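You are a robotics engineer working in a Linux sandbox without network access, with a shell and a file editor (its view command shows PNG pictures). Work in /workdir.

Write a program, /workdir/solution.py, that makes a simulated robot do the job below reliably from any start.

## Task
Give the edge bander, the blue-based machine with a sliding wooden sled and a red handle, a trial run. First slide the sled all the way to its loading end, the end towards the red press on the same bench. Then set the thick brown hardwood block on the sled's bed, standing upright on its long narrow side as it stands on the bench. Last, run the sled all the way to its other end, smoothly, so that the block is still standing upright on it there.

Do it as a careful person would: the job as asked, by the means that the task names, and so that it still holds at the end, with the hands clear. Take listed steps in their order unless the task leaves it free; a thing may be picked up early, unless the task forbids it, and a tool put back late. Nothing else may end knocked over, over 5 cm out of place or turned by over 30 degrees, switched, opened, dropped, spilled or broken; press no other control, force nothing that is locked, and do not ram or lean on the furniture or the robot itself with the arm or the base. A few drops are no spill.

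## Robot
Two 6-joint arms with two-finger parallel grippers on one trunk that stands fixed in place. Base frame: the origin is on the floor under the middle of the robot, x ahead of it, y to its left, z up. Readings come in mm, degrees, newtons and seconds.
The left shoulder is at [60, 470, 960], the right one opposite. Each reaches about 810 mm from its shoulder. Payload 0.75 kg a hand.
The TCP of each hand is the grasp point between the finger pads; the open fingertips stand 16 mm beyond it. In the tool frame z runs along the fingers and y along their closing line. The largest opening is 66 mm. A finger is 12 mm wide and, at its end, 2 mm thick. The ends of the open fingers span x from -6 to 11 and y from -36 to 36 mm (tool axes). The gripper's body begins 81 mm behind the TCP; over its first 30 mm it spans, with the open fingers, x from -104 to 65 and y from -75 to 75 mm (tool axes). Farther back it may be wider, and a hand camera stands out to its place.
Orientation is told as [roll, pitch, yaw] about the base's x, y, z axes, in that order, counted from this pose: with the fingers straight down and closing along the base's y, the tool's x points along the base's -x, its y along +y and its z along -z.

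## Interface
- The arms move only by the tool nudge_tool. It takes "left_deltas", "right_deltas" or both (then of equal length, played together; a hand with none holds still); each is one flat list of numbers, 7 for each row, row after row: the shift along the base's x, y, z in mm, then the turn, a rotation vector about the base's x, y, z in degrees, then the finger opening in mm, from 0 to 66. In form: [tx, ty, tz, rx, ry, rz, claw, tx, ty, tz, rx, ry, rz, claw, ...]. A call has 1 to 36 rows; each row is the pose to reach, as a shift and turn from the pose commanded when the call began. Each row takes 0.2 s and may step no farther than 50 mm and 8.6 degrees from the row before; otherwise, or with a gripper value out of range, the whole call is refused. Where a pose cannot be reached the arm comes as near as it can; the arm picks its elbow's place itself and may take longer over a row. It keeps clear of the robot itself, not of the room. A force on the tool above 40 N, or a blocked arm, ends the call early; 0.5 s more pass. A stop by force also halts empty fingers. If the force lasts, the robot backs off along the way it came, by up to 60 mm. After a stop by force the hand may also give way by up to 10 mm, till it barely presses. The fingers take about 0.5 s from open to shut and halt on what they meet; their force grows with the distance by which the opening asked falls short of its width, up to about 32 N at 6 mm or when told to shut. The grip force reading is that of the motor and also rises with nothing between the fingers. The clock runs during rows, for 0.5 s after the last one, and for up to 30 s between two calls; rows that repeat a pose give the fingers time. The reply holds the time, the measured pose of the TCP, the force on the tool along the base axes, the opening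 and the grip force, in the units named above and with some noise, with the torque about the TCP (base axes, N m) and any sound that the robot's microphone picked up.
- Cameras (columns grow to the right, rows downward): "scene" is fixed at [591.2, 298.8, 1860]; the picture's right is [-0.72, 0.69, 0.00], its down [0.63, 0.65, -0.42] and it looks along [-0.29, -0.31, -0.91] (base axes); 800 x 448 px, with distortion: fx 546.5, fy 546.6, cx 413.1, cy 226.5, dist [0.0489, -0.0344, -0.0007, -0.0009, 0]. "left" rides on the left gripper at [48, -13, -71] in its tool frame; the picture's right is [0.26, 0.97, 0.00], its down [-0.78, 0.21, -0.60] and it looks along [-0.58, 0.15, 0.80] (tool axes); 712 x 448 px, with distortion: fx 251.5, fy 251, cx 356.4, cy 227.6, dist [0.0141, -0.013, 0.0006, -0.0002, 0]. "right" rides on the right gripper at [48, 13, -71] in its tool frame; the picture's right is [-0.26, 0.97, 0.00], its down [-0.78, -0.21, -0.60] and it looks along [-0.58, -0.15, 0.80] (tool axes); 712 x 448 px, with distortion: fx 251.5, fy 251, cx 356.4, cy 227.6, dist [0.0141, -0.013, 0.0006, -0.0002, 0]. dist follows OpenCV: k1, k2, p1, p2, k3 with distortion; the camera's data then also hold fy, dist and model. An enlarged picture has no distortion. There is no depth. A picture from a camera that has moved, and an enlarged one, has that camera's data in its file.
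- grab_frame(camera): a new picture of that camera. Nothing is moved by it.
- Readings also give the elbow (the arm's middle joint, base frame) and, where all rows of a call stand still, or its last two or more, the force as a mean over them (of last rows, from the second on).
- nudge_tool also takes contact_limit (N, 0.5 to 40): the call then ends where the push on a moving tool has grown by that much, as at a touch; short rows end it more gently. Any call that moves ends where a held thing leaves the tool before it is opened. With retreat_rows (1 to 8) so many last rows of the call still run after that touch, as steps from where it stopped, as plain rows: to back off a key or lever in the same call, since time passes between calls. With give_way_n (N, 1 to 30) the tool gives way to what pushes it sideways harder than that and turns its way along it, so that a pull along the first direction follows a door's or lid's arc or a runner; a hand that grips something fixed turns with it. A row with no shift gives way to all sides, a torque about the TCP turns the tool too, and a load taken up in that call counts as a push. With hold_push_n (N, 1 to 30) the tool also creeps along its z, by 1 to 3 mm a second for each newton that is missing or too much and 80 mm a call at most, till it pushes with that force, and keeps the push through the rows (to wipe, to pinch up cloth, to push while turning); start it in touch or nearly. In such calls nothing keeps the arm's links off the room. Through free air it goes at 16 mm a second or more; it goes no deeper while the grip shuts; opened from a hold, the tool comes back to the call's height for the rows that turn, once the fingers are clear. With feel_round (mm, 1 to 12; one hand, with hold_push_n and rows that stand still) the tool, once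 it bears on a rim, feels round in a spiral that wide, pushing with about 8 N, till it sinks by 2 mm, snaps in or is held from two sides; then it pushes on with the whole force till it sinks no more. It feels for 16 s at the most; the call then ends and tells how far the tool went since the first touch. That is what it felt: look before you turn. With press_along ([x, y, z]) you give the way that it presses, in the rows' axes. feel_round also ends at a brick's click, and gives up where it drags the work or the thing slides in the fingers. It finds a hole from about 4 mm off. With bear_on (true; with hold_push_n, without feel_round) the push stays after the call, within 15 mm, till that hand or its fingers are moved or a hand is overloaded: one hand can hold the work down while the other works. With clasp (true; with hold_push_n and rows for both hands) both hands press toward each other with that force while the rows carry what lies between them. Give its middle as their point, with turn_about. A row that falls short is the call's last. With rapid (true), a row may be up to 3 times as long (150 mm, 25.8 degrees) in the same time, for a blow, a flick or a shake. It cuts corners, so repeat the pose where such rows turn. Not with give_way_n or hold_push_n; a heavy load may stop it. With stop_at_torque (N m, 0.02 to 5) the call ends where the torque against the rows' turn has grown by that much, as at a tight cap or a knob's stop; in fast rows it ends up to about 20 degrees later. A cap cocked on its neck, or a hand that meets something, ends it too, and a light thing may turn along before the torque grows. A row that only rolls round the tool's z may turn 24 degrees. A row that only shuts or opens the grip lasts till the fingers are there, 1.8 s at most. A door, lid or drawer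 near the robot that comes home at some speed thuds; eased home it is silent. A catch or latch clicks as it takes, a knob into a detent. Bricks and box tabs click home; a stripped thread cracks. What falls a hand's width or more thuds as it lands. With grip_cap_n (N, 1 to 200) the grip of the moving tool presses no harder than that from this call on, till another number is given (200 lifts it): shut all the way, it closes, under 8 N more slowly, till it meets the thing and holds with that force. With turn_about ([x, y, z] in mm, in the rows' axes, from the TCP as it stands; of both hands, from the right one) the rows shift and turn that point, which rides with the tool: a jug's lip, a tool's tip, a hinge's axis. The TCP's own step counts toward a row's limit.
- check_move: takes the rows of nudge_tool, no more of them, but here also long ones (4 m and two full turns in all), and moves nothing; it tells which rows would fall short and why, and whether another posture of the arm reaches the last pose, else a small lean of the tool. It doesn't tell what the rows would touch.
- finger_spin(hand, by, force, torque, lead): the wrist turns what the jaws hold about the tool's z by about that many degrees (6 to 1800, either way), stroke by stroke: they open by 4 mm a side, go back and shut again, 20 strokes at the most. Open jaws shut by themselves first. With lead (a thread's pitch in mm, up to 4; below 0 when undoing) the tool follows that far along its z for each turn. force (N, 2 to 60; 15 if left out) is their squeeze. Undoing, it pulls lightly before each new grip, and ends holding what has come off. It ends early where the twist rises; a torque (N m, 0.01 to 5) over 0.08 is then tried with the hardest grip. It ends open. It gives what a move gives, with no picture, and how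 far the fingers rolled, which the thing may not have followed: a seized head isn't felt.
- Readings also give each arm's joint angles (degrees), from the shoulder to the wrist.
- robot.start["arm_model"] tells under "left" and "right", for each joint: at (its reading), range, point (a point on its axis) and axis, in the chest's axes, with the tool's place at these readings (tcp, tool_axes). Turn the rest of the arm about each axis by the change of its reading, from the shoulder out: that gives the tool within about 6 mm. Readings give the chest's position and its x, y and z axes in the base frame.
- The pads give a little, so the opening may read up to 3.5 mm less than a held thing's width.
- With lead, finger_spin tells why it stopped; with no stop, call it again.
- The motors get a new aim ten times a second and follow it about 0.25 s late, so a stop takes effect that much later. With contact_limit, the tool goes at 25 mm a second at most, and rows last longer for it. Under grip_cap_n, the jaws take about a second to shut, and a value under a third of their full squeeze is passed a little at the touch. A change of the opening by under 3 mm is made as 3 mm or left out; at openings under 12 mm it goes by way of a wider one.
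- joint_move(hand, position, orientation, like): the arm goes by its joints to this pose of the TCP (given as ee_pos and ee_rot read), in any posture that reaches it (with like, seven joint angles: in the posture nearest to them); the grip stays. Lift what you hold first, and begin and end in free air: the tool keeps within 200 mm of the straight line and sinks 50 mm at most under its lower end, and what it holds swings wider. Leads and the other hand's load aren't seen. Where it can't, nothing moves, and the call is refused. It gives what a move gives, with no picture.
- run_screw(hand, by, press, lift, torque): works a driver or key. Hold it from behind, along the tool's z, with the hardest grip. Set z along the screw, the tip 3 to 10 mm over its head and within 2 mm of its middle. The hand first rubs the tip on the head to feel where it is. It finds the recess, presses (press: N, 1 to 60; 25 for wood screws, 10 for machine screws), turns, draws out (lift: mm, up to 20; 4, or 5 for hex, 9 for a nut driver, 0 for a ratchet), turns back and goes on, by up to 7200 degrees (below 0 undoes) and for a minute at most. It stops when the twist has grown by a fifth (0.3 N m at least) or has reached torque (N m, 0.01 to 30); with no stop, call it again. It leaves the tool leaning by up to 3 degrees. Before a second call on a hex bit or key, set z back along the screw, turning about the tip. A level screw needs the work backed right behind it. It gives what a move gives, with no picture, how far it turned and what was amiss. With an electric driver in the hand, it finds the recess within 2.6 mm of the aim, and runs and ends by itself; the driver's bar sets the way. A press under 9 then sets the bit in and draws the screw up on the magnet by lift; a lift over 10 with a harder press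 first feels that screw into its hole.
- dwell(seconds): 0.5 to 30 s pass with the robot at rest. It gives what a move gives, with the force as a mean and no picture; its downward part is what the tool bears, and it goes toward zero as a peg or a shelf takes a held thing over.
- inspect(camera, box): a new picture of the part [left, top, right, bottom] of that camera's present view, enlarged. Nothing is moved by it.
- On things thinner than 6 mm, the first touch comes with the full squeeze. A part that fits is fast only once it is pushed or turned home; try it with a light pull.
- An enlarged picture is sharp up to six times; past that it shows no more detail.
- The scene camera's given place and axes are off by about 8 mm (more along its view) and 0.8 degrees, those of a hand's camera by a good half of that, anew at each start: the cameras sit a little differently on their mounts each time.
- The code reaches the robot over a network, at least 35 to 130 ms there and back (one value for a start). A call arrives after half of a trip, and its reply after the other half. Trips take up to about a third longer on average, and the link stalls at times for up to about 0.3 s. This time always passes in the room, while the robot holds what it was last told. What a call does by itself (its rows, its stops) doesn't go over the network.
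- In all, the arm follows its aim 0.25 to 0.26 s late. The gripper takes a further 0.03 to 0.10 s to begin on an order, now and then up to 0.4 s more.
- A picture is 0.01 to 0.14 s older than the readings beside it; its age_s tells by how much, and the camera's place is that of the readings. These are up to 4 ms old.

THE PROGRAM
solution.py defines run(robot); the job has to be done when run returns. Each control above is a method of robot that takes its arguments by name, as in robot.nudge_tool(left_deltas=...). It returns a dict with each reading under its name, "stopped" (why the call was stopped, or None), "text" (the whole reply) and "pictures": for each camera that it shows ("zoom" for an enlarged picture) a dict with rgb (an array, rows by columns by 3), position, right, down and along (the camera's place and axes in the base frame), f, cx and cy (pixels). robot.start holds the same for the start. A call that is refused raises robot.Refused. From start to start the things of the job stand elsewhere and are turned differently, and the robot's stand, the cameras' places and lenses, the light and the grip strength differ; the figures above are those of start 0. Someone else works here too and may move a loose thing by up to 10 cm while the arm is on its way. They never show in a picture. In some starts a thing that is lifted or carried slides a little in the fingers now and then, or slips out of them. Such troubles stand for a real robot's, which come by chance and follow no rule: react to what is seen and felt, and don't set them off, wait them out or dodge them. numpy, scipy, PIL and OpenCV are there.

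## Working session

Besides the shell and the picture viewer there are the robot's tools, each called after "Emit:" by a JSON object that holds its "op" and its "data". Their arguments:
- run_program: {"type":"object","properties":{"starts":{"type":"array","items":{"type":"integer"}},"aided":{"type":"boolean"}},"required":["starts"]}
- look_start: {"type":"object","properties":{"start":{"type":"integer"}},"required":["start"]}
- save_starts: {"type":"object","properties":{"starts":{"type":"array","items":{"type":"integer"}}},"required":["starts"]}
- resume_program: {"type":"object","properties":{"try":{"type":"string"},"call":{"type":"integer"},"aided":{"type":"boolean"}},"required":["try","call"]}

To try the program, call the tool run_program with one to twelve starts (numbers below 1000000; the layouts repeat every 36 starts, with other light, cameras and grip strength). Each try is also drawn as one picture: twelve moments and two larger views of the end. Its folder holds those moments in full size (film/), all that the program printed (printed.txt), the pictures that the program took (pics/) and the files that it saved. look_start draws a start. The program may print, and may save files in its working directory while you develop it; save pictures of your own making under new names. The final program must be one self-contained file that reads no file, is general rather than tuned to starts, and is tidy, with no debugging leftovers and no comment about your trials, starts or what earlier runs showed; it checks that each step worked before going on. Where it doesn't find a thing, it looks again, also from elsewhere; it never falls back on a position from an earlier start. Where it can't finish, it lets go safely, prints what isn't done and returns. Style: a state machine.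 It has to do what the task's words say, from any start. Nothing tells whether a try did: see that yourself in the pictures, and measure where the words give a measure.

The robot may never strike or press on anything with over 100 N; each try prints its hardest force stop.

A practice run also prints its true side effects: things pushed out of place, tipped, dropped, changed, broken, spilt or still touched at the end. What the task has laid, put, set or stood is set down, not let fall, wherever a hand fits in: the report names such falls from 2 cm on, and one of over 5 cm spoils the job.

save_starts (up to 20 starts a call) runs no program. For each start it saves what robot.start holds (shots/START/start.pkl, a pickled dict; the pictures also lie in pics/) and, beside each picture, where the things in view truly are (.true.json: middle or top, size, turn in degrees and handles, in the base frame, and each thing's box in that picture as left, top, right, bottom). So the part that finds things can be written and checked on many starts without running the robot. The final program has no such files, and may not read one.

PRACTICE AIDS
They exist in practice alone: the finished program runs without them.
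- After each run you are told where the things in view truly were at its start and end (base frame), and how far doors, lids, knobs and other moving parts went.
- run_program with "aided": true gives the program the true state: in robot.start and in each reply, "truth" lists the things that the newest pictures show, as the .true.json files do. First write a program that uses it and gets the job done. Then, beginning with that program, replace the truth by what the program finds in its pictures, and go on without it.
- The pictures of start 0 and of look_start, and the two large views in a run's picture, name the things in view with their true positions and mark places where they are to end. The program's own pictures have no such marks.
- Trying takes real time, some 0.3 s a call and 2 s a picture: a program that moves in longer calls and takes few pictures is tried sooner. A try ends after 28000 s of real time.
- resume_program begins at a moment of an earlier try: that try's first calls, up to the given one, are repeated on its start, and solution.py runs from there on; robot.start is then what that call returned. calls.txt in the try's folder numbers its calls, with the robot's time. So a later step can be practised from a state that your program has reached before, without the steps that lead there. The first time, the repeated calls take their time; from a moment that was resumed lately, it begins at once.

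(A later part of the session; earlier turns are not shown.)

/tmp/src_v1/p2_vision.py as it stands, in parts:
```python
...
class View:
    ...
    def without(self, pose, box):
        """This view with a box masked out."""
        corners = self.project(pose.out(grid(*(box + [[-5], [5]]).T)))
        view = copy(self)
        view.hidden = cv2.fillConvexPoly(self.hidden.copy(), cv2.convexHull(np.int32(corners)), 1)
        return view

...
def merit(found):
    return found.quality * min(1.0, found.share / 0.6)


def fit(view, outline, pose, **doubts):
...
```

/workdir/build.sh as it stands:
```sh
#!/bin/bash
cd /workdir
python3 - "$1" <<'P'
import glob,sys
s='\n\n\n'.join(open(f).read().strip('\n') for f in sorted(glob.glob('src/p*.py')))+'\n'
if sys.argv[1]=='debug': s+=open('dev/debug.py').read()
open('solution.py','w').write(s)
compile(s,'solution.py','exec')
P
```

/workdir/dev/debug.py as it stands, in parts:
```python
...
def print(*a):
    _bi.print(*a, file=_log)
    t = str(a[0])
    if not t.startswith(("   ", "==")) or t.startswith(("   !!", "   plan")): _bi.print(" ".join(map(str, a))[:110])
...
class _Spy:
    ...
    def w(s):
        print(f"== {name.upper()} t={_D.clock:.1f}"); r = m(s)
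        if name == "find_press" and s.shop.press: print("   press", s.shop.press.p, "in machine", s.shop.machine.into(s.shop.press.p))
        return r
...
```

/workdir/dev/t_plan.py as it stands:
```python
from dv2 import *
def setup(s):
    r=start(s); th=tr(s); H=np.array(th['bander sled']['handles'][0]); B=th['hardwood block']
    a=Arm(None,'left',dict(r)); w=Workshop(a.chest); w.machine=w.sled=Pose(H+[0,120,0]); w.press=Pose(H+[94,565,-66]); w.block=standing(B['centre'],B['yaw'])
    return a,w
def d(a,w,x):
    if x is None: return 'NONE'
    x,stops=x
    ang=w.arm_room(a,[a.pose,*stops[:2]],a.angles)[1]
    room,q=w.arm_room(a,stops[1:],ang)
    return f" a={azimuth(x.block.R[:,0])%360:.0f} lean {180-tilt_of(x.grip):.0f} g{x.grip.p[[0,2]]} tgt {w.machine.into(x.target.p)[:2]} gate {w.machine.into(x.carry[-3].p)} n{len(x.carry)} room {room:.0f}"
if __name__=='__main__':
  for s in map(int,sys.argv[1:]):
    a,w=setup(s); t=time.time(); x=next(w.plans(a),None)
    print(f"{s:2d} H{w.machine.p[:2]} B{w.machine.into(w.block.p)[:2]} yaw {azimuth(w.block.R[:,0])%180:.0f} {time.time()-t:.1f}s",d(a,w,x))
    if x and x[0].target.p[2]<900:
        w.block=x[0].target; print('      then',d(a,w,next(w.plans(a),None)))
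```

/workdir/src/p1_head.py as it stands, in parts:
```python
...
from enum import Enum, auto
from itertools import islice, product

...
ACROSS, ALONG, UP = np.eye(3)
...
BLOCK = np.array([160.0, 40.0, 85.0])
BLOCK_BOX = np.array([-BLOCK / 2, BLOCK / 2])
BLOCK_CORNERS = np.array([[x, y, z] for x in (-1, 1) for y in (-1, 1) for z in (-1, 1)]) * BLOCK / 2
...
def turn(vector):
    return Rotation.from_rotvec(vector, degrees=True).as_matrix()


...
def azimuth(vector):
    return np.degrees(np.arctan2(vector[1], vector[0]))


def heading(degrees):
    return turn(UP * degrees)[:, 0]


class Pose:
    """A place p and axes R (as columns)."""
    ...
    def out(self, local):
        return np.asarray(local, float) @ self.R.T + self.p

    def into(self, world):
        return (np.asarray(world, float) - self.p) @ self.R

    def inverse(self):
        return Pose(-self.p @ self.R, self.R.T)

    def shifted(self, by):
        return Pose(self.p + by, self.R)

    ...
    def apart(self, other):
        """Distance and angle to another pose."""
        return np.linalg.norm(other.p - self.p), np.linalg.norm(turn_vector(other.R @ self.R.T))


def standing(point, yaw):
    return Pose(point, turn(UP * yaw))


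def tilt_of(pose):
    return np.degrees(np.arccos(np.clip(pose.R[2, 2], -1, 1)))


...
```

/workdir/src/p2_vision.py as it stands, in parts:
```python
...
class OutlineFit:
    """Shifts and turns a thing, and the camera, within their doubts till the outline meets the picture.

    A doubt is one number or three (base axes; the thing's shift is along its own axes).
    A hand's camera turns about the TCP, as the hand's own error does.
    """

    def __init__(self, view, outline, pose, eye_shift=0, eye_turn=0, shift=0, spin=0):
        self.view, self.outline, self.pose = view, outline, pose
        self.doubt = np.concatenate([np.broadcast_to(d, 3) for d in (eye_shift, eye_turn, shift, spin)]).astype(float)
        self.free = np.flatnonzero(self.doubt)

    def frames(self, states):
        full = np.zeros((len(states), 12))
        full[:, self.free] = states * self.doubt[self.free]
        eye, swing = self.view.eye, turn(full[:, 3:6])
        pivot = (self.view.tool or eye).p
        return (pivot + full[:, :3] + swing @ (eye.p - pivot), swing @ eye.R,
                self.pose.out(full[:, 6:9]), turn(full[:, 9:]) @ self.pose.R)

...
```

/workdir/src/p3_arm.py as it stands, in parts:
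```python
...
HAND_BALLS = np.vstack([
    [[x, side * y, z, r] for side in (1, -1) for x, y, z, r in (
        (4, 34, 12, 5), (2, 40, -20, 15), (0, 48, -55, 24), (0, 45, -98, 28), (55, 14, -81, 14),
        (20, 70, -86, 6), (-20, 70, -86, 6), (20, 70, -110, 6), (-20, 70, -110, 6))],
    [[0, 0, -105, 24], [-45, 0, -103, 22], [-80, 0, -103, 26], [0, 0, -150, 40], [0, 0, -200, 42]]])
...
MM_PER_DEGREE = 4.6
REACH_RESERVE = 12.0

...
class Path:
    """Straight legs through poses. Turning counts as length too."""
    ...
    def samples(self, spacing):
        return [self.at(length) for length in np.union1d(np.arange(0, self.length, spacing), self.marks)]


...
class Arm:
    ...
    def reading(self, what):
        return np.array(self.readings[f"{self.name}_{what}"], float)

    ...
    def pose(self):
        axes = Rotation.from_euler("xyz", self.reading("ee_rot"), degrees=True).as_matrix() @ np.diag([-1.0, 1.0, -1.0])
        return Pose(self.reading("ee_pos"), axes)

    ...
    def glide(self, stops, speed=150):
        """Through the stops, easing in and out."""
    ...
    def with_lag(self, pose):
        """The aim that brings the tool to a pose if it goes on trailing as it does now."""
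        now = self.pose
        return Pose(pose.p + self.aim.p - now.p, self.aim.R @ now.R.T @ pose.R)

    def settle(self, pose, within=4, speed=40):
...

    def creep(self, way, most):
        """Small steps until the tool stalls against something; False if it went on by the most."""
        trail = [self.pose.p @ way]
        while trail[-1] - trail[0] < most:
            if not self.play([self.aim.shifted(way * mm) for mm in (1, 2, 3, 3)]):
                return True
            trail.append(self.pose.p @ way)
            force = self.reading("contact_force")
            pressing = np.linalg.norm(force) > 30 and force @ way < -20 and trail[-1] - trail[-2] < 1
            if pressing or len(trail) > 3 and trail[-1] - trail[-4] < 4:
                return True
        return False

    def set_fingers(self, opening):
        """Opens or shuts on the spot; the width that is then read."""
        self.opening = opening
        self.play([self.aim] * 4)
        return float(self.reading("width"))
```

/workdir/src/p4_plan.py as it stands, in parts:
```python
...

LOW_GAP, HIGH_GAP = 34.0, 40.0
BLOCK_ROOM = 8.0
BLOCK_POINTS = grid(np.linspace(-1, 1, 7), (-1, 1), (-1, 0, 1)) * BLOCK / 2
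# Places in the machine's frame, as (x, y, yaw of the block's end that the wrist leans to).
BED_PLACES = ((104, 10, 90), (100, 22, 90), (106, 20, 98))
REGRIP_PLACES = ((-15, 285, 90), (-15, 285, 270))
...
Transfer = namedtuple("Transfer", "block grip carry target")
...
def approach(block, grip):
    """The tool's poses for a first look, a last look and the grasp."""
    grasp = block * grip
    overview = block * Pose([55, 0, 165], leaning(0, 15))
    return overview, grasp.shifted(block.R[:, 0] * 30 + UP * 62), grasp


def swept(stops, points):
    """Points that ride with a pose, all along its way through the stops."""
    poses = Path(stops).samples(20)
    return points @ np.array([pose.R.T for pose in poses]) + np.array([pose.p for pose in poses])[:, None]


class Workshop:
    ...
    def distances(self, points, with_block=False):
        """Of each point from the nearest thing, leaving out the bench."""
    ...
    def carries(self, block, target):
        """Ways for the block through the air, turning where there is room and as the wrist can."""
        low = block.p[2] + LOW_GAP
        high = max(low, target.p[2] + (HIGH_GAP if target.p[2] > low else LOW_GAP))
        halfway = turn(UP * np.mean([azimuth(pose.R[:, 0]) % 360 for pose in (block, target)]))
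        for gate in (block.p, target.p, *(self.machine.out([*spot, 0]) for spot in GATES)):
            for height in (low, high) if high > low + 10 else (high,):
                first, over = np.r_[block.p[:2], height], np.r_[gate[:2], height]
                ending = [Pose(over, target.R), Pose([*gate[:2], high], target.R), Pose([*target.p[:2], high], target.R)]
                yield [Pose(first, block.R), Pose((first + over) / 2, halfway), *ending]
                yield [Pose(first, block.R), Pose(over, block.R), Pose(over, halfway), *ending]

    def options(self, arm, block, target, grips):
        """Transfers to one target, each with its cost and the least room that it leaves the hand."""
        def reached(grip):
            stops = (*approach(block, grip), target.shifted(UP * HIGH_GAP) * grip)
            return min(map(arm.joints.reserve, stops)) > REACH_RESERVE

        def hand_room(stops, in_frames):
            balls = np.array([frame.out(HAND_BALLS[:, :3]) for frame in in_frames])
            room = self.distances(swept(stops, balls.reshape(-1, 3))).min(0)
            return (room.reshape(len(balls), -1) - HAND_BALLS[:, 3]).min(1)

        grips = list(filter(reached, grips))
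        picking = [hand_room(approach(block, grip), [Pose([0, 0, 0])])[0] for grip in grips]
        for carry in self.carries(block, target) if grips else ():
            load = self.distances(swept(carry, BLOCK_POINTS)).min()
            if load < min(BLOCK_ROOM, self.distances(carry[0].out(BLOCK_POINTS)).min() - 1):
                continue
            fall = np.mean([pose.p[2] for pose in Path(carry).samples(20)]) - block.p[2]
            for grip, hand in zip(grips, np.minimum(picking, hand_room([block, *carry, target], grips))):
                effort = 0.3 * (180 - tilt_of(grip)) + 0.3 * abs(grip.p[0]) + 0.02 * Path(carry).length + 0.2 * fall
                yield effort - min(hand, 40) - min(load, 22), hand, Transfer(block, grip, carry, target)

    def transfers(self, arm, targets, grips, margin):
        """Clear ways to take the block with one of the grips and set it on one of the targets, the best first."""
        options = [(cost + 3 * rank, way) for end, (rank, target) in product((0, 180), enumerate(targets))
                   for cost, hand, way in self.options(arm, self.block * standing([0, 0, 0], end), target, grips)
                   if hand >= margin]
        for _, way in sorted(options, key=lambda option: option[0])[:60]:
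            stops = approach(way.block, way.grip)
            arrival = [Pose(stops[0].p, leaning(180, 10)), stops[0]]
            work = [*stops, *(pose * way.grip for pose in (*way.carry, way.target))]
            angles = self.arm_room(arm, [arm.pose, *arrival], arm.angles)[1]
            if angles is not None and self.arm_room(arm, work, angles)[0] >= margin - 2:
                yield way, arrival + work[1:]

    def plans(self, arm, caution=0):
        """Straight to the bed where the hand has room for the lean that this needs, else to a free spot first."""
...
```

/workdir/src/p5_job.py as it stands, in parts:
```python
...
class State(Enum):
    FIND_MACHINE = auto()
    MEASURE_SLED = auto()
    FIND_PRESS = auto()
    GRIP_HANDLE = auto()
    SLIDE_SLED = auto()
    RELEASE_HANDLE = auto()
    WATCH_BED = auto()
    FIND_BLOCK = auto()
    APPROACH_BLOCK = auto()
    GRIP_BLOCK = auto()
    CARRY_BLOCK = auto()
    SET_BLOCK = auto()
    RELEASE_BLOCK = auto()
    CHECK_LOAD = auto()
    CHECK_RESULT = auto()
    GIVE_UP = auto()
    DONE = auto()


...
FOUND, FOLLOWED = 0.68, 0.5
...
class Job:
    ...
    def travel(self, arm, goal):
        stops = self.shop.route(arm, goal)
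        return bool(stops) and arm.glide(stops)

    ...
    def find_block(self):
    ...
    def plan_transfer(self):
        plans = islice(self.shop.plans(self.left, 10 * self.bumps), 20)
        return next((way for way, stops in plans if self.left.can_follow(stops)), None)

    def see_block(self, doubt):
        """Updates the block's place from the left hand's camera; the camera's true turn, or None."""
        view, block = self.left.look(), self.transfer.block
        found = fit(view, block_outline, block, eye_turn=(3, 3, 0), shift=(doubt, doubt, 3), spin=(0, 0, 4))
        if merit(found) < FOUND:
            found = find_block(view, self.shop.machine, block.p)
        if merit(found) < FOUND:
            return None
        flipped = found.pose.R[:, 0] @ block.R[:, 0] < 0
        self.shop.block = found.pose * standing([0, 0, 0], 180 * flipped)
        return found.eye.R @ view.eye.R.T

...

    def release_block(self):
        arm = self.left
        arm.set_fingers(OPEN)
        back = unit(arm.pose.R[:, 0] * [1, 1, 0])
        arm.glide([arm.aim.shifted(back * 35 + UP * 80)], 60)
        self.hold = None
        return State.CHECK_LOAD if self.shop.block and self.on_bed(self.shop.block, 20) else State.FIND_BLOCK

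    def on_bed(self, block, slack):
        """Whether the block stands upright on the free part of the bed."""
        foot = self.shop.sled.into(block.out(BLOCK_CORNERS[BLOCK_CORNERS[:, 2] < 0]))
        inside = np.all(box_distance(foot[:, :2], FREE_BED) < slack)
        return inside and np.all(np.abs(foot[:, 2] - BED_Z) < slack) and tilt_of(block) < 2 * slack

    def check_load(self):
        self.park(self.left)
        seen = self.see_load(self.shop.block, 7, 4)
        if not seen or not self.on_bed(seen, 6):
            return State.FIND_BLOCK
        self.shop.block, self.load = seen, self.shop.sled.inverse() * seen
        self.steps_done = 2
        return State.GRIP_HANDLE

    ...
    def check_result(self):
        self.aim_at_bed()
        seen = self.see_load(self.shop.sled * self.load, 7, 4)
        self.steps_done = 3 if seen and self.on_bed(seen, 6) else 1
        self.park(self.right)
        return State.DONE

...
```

```bash
cd /workdir; export OMP_NUM_THREADS=1; python - <<'E'
f='src/p2_vision.py'; s=open(f).read()
s=s.replace("turn(full[:, 9:]) @ self.pose.R)","self.pose.R @ turn(full[:, 9:]))")
s=s.replace("(base axes; the thing's shift is along its own axes)","(the camera's in base axes, the thing's in its own)")
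open(f,'w').write(s)

f='src/p3_arm.py'; s=open(f).read()
s=s.replace("REACH_RESERVE = 12.0","REACH_RESERVE, EASY_REACH = 15.0, 45.0")
open(f,'w').write(s)

f='src/p4_plan.py'; s=open(f).read()
s=s.replace("LOW_GAP, HIGH_GAP = 34.0, 40.0","LOW_GAP, HIGH_GAP = 34.0, 50.0")
s=s.replace("BED_PLACES = ((104, 10, 90), (100, 22, 90), (106, 20, 98))","BED_PLACES = ((106, 10, 90), (102, 20, 90), (106, 18, 98))")
a=s.index("    def options(self"); b=s.index("    def transfers(self")
s=s[:a]+'''    def options(self, arm, block, target, grips):
        """Transfers to one target, each with its cost and the least room that it leaves the hand."""
        def reserve(grip):
            return min(map(arm.joints.reserve, (*approach(block, grip), target.shifted(UP * HIGH_GAP) * grip)))

        def hand_room(stops, frames):
            balls = np.array([frame.out(HAND_BALLS[:, :3]) for frame in frames])
            room = self.distances(swept(stops, balls.reshape(-1, 3))).min(0)
            return (room.reshape(len(balls), -1) - HAND_BALLS[:, 3]).min(1)

        grips = [grip for grip in grips if reserve(grip) > REACH_RESERVE]
        picking = [hand_room(approach(block, grip), [Pose([0, 0, 0])])[0] for grip in grips]
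        strains = [0.3 * (180 - tilt_of(grip) + abs(grip.p[0])) - 0.6 * min(reserve(grip), EASY_REACH) for grip in grips]
        for carry in self.carries(block, target) if grips else ():
            load = self.distances(swept(carry, BLOCK_POINTS)).min()
            if load < min(BLOCK_ROOM, self.distances(carry[0].out(BLOCK_POINTS)).min() - 1):
                continue
            path = Path(carry)
            places = self.machine.into([pose.p for pose in path.samples(20)])
            # A carry is the better the shorter and lower it is, and the farther from the bench's front edge.
            hazard = 0.02 * path.length + 0.2 * places[:, 2].mean() + 0.3 * np.maximum(-places[:, 0], 0).mean()
            for grip, strain, hand in zip(grips, strains, np.minimum(picking, hand_room([block, *carry, target], grips))):
                yield strain + hazard - min(hand, 30) - min(load, 22), hand, Transfer(block, grip, carry, target)

'''+s[b:]
s=s.replace("""                yield [Pose(first, block.R), Pose((first + over) / 2, halfway), *ending]
                yield [Pose(first, block.R), Pose(over, block.R), Pose(over, halfway), *ending]
""","""                yield [Pose(first, block.R), Pose((first + over) / 2, halfway), *ending]
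                yield [Pose(first, block.R), Pose(over, block.R), Pose(over, halfway), *ending]
""")
open(f,'w').write(s)

f='src/p1_head.py'; s=open(f).read()
s=s.replace("from itertools import islice, product","from itertools import groupby, islice, product"); open(f,'w').write(s)

f='src/p5_job.py'; s=open(f).read()
s=s.replace("""    APPROACH_BLOCK = auto()
""","""    APPROACH_BLOCK = auto()
    ALIGN_FINGERS = auto()
""")
a=s.index("    def see_block(self"); b=s.index("    def release_block")
s=s[:a]+'''    def see_block(self, expected):
        """The block as the left hand's camera shows it, and that camera's true turn from its reading."""
        view = self.left.look()
        found = fit(view, block_outline, expected, eye_turn=(3, 3, 0), shift=(10, 10, 5), spin=(0, 0, 4))
        if merit(found) < FOUND:
            found = max(found, find_block(view, self.shop.machine, expected.p), key=merit)
        if merit(found) < FOUND - 0.1:
            return None, None
        flipped = found.pose.R[:, 0] @ expected.R[:, 0] < 0
        return found.pose * standing([0, 0, 0], 180 * flipped), found.eye.R @ view.eye.R.T

    def approach_block(self):
        self.transfer = self.plan_transfer()
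        if self.transfer is None:
            return State.GIVE_UP
        block = self.transfer.block
        seen = self.travel(self.left, approach(block, self.transfer.grip)[0]) and self.see_block(block)[0]
        if not seen:
            return State.FIND_BLOCK
        self.shop.block = Pose([*seen.p[:2], block.p[2]], seen.R)
        mm, degrees = self.shop.block.apart(block)
        if mm > 18 or degrees > 10:
            return State.APPROACH_BLOCK
        self.transfer = self.transfer._replace(block=self.shop.block)
        return State.ALIGN_FINGERS

    def align_fingers(self):
        """Brings the open fingers just over the block, corrects by sight, and lowers them round it."""
        arm, block, bias = self.left, self.transfer.block, np.eye(3)

        def go_to(stage, speed):
            goal = approach(block, self.transfer.grip)[stage]
            goal = Pose(goal.p, bias.T @ goal.R)
            moved = arm.glide([arm.with_lag(goal)], speed) and (stage < 2 or arm.settle(goal, within=6))
            self.bumps += not moved
            return moved

        for _ in range(3):
            seen, bias = self.see_block(block) if go_to(1, 100) else (None, None)
            if not seen or seen.apart(self.transfer.block)[0] > 35 or seen.apart(self.transfer.block)[1] > 12:
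                break
            block, change = seen, seen.apart(block)[0]
            if change < 8:
                if not go_to(2, 50):
                    break
                self.hold = block.inverse() * arm.pose
                return State.GRIP_BLOCK
        arm.glide([arm.aim.shifted(UP * 70)], 60)
        return State.FIND_BLOCK

    def holds_block(self):
        return BLOCK[1] - 7 < self.left.reading("width") < BLOCK[1] + 5

    def grip_block(self):
        self.left.set_fingers(0)
        self.hold, self.shop.block = Pose(self.hold.p * [1, 0, 1], self.hold.R), None
        return State.CARRY_BLOCK if self.holds_block() else State.RELEASE_BLOCK

    def carry_block(self):
        arm = self.left
        stops = [pose * self.hold for pose in self.transfer.carry]
        stops[0] = arm.pose.shifted(UP * (self.transfer.carry[0].p - self.transfer.block.p))
        for rising, legs in groupby(zip([arm.pose, *stops], stops), lambda leg: leg[1].p[2] > leg[0].p[2] + 20):
            ends = [arm.with_lag(end) for _, end in legs]
            height = (ends[-1].p + arm.pose.p - arm.aim.p)[2]
            if not (arm.rise_to(height) if rising else arm.glide(ends, 110)) or not self.holds_block():
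                break
        else:
            return State.LINE_UP_BLOCK
        return State.SET_BLOCK if self.holds_block() else State.RELEASE_BLOCK

    def see_load(self, expected):
        """The block at or over the bed, as the watching camera or else the scene camera shows it."""
        for look, doubts in ((self.right.look, dict(eye_turn=3.5, eye_shift=3)), (self.scene, dict(eye_shift=3, eye_turn=0.3))):
            view = look()
            sled = fit(view.without(expected, BLOCK_BOX), sled_outline, self.shop.sled, **doubts)
            if merit(sled) > FOLLOWED:
                view.eye = sled.eye
                for shift, spin in ((7, 4), (14, (4, 12, 5))):
                    found = fit(view, block_outline, expected, shift=shift, spin=spin)
                    if merit(found) > 0.58:
                        return found.pose
        return None

    def held_block(self):
        """Where the block in the fingers is (over the bed, by sight), and how far over its target."""
        block, target = self.left.pose * self.hold.inverse(), self.transfer.target
        if self.on_bed(target, 5):
            block = self.see_load(block) or block
            self.hold = block.inverse() * self.left.pose
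        return block, block.out(BLOCK_CORNERS)[:, 2].min() - target.out(BLOCK_CORNERS)[:, 2].min()

    def line_up_block(self):
        arm, target = self.left, self.transfer.target
        block, gap = self.held_block()
        shift, swing = (target.p - block.p) * [1, 1, 0], azimuth(target.R.T @ block.R[:, 0])
        if np.linalg.norm(shift) > 8 or abs(swing) > 5:
            arm.glide([Pose(arm.aim.p + shift + UP * max(0, 35 - gap), turn(-UP * swing) @ arm.aim.R)], 40)
        return State.SET_BLOCK if self.holds_block() else State.RELEASE_BLOCK

    def set_block(self):
        arm = self.left
        gap = self.held_block()[1]
        for _ in range(3):
            if gap > 15:
                arm.glide([arm.aim.shifted(-UP * (gap - 10))], 40)
            stalled = arm.creep(-UP, 30)
            if not self.holds_block():
                return State.RELEASE_BLOCK
            self.shop.block, gap = self.held_block()
            if stalled and gap < 5:
                break
        return State.RELEASE_BLOCK

'''+s[b:]
s=s.replace("""    CARRY_BLOCK = auto()
""","""    CARRY_BLOCK = auto()
    LINE_UP_BLOCK = auto()
""")
s=s.replace("self.see_load(self.shop.block, 7, 4)","self.see_load(self.shop.block)").replace("self.see_load(self.shop.sled * self.load, 7, 4)","self.see_load(self.shop.sled * self.load)")
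s=s.replace("""            ends = [arm.with_lag(end) for _, end in legs]
            height = (ends[-1].p + arm.pose.p - arm.aim.p)[2]
            if not (arm.rise_to(height) if rising else arm.glide(ends, 110)) or not self.holds_block():
                break
""","""            ends = [end for _, end in legs]
            if rising:
                moved = arm.rise_to(ends[-1].p[2])
            else:
                moved = Path([arm.pose, *ends]).length < 20 or arm.glide([arm.with_lag(end) for end in ends], 110)
            if not moved or not self.holds_block():
                break
""")
open(f,'w').write(s)

f='src/p3_arm.py'; s=open(f).read()
s=s.replace('''    def creep(self, way, most):''','''    def rise_to(self, height):
        """Straight up; a little more is asked for, as a rising arm trails low."""
        for extra in (12, 3, 3):
            short = height - self.pose.p[2]
            if short > 5 and not self.glide([self.aim.shifted(UP * (short + extra))], 70):
                return False
        return True

    def creep(self, way, most):''')
open(f,'w').write(s)
E
cd dev; (python t_plan.py $(seq 0 2 35) > /tmp/a.txt & python t_plan.py $(seq 1 2 35) > /tmp/b.txt; wait); cat /tmp/a.txt /tmp/b.txt | cut -c1-140
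```

```text
 0 H[392.  40.] B[-77. 307.] yaw 91 4.6s  a=91 lean 40 g[15.  18.5] tgt [106.  10.] gate [ 20. 290.  10.] n6 room 28
 2 H[392. -60.] B[ 55. 278.] yaw 4 1.8s  a=184 lean 55 g[15.  18.5] tgt [106.  18.] gate [106.   18.   86.5] n5 room 29
 4 H[392. -60.] B[-43. 294.] yaw 100 3.5s  a=100 lean 55 g[15.  18.5] tgt [106.  18.] gate [ 20. 290.  10.] n6 room 29
 6 H[442. -10.] B[ 16. 290.] yaw 92 4.6s  a=92 lean 0 g[15.  18.5] tgt [-15. 285.] gate [ 20.  290.   10.5] n6 room 43
      then  a=90 lean 60 g[15.  18.5] tgt [106.  18.] gate [ 20.  290.   10.5] n6 room 26
 8 H[392. -60.] B[ 87. 287.] yaw 69 3.5s  a=69 lean 0 g[15.  18.5] tgt [-15. 285.] gate [ 20.  290.   10.5] n5 room 43
      then  a=90 lean 55 g[15.  18.5] tgt [106.  18.] gate [ 20.  290.   10.5] n6 room 29
10 H[392. -10.] B[-20. 250.] yaw 84 2.5s  a=84 lean 55 g[15.  18.5] tgt [106.  10.] gate [106.   10.   86.5] n5 room 29
12 H[392. -10.] B[-67. 361.] yaw 79 3.9s  a=79 lean 50 g[15.  18.5] tgt [106.  10.] gate [ 20. 290.  10.] n5 room 29
14 H[442. -60.] B[-37. 211.] yaw 50 0.9s  a=50 lean 60 g[15.  18.5] tgt [106.  18.] gate [106.   18.   86.5] n5 room 26
16 H[392.  40.] B[-39. 347.] yaw 76 3.6s  a=76 lean 40 g[15.  18.5] tgt [106.  10.] gate [ 20. 290.  10.] n6 room 28
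18 H[392. -60.] B[ 44. 306.] yaw 84 3.0s  a=264 lean 45 g[15.  18.5] tgt [106.  18.] gate [ 20. 290.  10.] n5 room 24
20 H[342. -60.] B[  3. 364.] yaw 126 3.3s  a=126 lean 50 g[15.  18.5] tgt [106.  10.] gate [ 20. 290.  10.] n6 room 29
22 H[392. -10.] B[  4. 322.] yaw 109 3.2s  a=109 lean 55 g[15.  18.5] tgt [106.  10.] gate [ 20. 290.  10.] n6 room 29
24 H[392. -10.] B[123. 288.] yaw 58 1.5s  a=238 lean 40 g[15.  18.5] tgt [106.  18.] gate [123. 288.  10.] n6 room 27
26 H[442. -60.] B[ 65. 350.] yaw 119 0.8s  a=119 lean 0 g[15.  28.5] tgt [-15. 285.] gate [ 20.  290.   10.5] n5 room 20
      then  a=90 lean 60 g[15.  18.5] tgt [106.  18.] gate [ 20.  290.   10.5] n6 room 26
28 H[392.  40.] B[ 31. 259.] yaw 151 2.4s  a=151 lean 40 g[15.  18.5] tgt [106.  10.] gate [ 20. 290.  10.] n5 room 28
30 H[342. -60.] B[ 98. 276.] yaw 138 1.0s  a=138 lean 50 g[15.  18.5] tgt [106.  10.] gate [ 20. 290.  10.] n5 room 28
32 H[342. -60.] B[  9. 344.] yaw 34 2.5s  a=214 lean 50 g[15.  18.5] tgt [106.  10.] gate [ 20. 290.  10.] n5 room 29
34 H[392. -60.] B[ 13. 266.] yaw 32 2.0s  a=32 lean 55 g[15.  18.5] tgt [106.  18.] gate [106.   18.   86.5] n5 room 29
 1 H[392. -10.] B[-72. 396.] yaw 96 3.4s  a=96 lean 50 g[15.  18.5] tgt [106.  10.] gate [ 20. 290.  10.] n6 room 29
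 3 H[342. -60.] B[-31. 228.] yaw 97 2.4s  a=97 lean 50 g[15.  18.5] tgt [106.  10.] gate [106.   10.   86.5] n5 room 29
 5 H[392. -10.] B[-41. 270.] yaw 81 3.0s  a=81 lean 55 g[15.  18.5] tgt [106.  10.] gate [ 20. 290.  10.] n5 room 30
 7 H[392. -10.] B[-67. 186.] yaw 83 2.9s  a=83 lean 55 g[15.  18.5] tgt [106.  10.] gate [-25. 220.  10.] n6 room 29
 9 H[442. -10.] B[-31. 226.] yaw 72 2.1s  a=72 lean 60 g[15.  18.5] tgt [106.  18.] gate [106.   18.   86.5] n5 room 25
11 H[442. -10.] B[ 53. 237.] yaw 24 1.5s  a=204 lean 0 g[15.  28.5] tgt [-15. 285.] gate [-15.  285.   10.5] n5 room 25
      then  a=90 lean 60 g[15.  18.5] tgt [106.  18.] gate [ 20.  290.   10.5] n6 room 26
13 H[442. -10.] B[-29. 288.] yaw 70 2.2s  a=70 lean 50 g[15.  18.5] tgt [106.  18.] gate [ 20. 290.  10.] n5 room 29
15 H[342. -60.] B[ 83. 343.] yaw 65 2.8s  a=245 lean 50 g[15.  18.5] tgt [106.  10.] gate [ 20. 290.  10.] n5 room 29
17 H[392.  40.] B[ 20. 358.] yaw 86 3.0s  a=266 lean 40 g[15.  18.5] tgt [106.  10.] gate [ 20. 290.  10.] n5 room 28
19 H[442. -60.] B[ 14. 440.] yaw 105 0.7s  a=285 lean 60 g[15.  18.5] tgt [106.  18.] gate [106.   18.   86.5] n5 room 26
21 H[442. -10.] B[-16. 367.] yaw 121 2.7s  a=121 lean 60 g[15.  18.5] tgt [106.  18.] gate [ 20. 290.  10.] n6 room 26
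23 H[442. -10.] B[ 84. 337.] yaw 170 1.0s  a=170 lean 60 g[15.  18.5] tgt [106.  18.] gate [106.   18.   86.5] n5 room 25
25 H[ 392. -110.] B[ 21. 415.] yaw 102 2.7s  a=282 lean 24 g[15.  18.5] tgt [-15. 285.] gate [ 20.  290.   10.5] n5 room 35
      then  a=90 lean 60 g[15.  18.5] tgt [106.  18.] gate [ 20.  290.   10.5] n6 room 26
27 H[442. -60.] B[ 42. 243.] yaw 177 0.3s  a=177 lean 60 g[15.  18.5] tgt [106.  18.] gate [106.   18.   86.5] n5 room 25
29 H[392. -10.] B[-29. 407.] yaw 26 2.8s  a=206 lean 50 g[15.  18.5] tgt [106.  10.] gate [ 20. 290.  10.] n5 room 29
31 H[392.  40.] B[ 54. 258.] yaw 166 1.1s  a=166 lean 40 g[15.  18.5] tgt [106.  10.] gate [ 20. 290.  10.] n5 room 28
33 H[392. -60.] B[-37. 282.] yaw 155 1.4s  a=155 lean 55 g[15.  18.5] tgt [106.  18.] gate [106.   18.   86.5] n5 room 29
35 H[392. -10.] B[-27. 337.] yaw 63 2.8s  a=63 lean 40 g[15.  18.5] tgt [106.  18.] gate [ 20. 290.  10.] n6 room 28
```

```bash
cd /workdir; export OMP_NUM_THREADS=1; python - <<'E'
f='src/p4_plan.py'; s=open(f).read()
s=s.replace("0.3 * np.maximum(-places[:, 0], 0).mean()","0.015 * np.maximum(-places[:, 0], 0).sum()")
a=s.index("        options = [(cost + 3 * rank"); b=s.index("            stops = approach(way.block, way.grip)\n            arrival")
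s=s[:a]+'''        options = [(cost + 3 * rank, end, way) for end, (rank, target) in product((0, 180), enumerate(targets))
                   for cost, hand, way in self.options(arm, self.block * standing([0, 0, 0], end), target, grips)
                   if hand >= margin]
        tried = Counter()
        for _, end, way in sorted(options, key=lambda option: option[0]):
            tried[end, way.grip] += 1
            if tried[end, way.grip] > 5:
                continue
'''+s[b:]
open(f,'w').write(s)
E
cat > dev/t_mc.py <<'E'
from t_plan import *
rng=np.random.default_rng(int(sys.argv[1])); n=0
while n<int(sys.argv[2]):
    s=rng.integers(36); a,w=setup(s)
    w.block=standing(w.block.p+heading(rng.uniform(0,360))*rng.uniform(30,100),azimuth(w.block.R[:,0])+rng.uniform(-30,30))
    P=w.block.out(BLOCK_POINTS)
    if w.distances(P).min()<10 or w.machine.into(P)[:,0].min()<-110: continue
    n+=1; t=time.time(); x=next(w.plans(a),None)
    print(f"{s:2d} H{w.machine.p[:2]} B{w.machine.into(w.block.p)[:2]} yaw {azimuth(w.block.R[:,0])%180:.0f} gap {w.distances(P).min():.0f} {time.time()-t:.1f}s",d(a,w,x),flush=True)
E
cd dev; python t_plan.py 6 8; (python t_mc.py 1 60 > /tmp/a.txt & python t_mc.py 2 60 > /tmp/b.txt; wait); cat /tmp/a.txt /tmp/b.txt > /tmp/c.txt; grep -c "tgt \[10" /tmp/c.txt; grep -c "tgt \[-15" /tmp/c.txt; grep NONE /tmp/c.txt; grep -E "room ([0-9]|1[0-5])$" /tmp/c.txt
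```

```text
 6 H[442. -10.] B[ 16. 290.] yaw 92 2.9s  a=92 lean 0 g[15.  18.5] tgt [-15. 285.] gate [ 16.  290.   10.5] n5 room 43
      then  a=90 lean 60 g[15.  18.5] tgt [106.  18.] gate [ 20.  290.   10.5] n6 room 26
 8 H[392. -60.] B[ 87. 287.] yaw 69 3.2s  a=69 lean 0 g[15.  18.5] tgt [-15. 285.] gate [-15.  285.   10.5] n5 room 43
      then  a=90 lean 55 g[15.  18.5] tgt [106.  18.] gate [ 20.  290.   10.5] n6 room 29
109
7
25 H[ 392. -110.] B[ 85.2 421.8] yaw 130 gap 10 1.7s NONE
19 H[442. -60.] B[ 80.  424.3] yaw 121 gap 10 1.4s NONE
25 H[ 392. -110.] B[ 55.9 441.9] yaw 125 gap 15 3.1s NONE
24 H[392. -10.] B[204.3 282.1] yaw 66 gap 11 0.0s NONE
26 H[442. -60.] B[ 40.8 368.4] yaw 105 gap 51 2.6s  a=105 lean 0 g[15.  28.5] tgt [-15. 285.] gate [ 20.  290.   10.5] n5 room 14
23 H[442. -10.] B[122.2 353.6] yaw 157 gap 53 2.9s  a=157 lean 60 g[35.  18.5] tgt [-15. 285.] gate [-15.  285.   10.5] n5 room 8
```

```bash
cd /workdir; ./build.sh debug; cat > dev/carry.py <<'E'
import sys,re
for d in sys.argv[1:]:
    o=''; on=False; last=None
    for l in open(d+'/log.txt'):
        if l.startswith('=='):
            n=l.split()[1]
            if n in('FIND_BLOCK',): on=True
            if n=='GRIP_HANDLE': on=False
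            if on: o+=' |'+n[:4]
        if not on: continue
        if '!!' in l: o+=' !!'+('SLIP' if 'left the tool' in l else '')
        m=re.search(r' L n=.*? p=\[(.*?)\] lag=\[(.*?)\]',l)
        if m and n[:4] in('CARR','LINE','SET_'): o+=' %.0f/%.0f'%(float(m[1].split()[2]),float(m[2].split()[2]))
        m=re.search(r'TRUE block \[(.*?)\] yaw (\S+) tilt (\d+)',l)
        if m and n[:4] in('LINE','SET_','CHEC'): o+=' <T%.0f t%s'%(float(m[1].split(',')[2])-952.5,m[3])
        if m and n[:4] in('FIND','APPR','ALIG') and m[0]!=last: o+=' B(%s|%s|%s)'%(m[1].replace('.0','').replace(' ',''),m[2][:-2],m[3]); last=m[0]
        m=re.search(r'fit block.* q=(\S+).*p=\[(.*?)\].*tilt=(\S+) d=\[(.*?)\]',l)
        if m and n[:4] in('LINE','SET_','CHEC'): o+=' S%.0f q%s>'%(float(m[2].split()[2])-952.5,m[1][2:])
        if m and n[:4] in('APPR','ALIG'): o+=' d%.0fq%s'%(sum(float(x)**2 for x in m[4].replace('-',' -').split())**.5,m[1][2:])
    print(d[5:],o)
E
```

```text
(no output)
```

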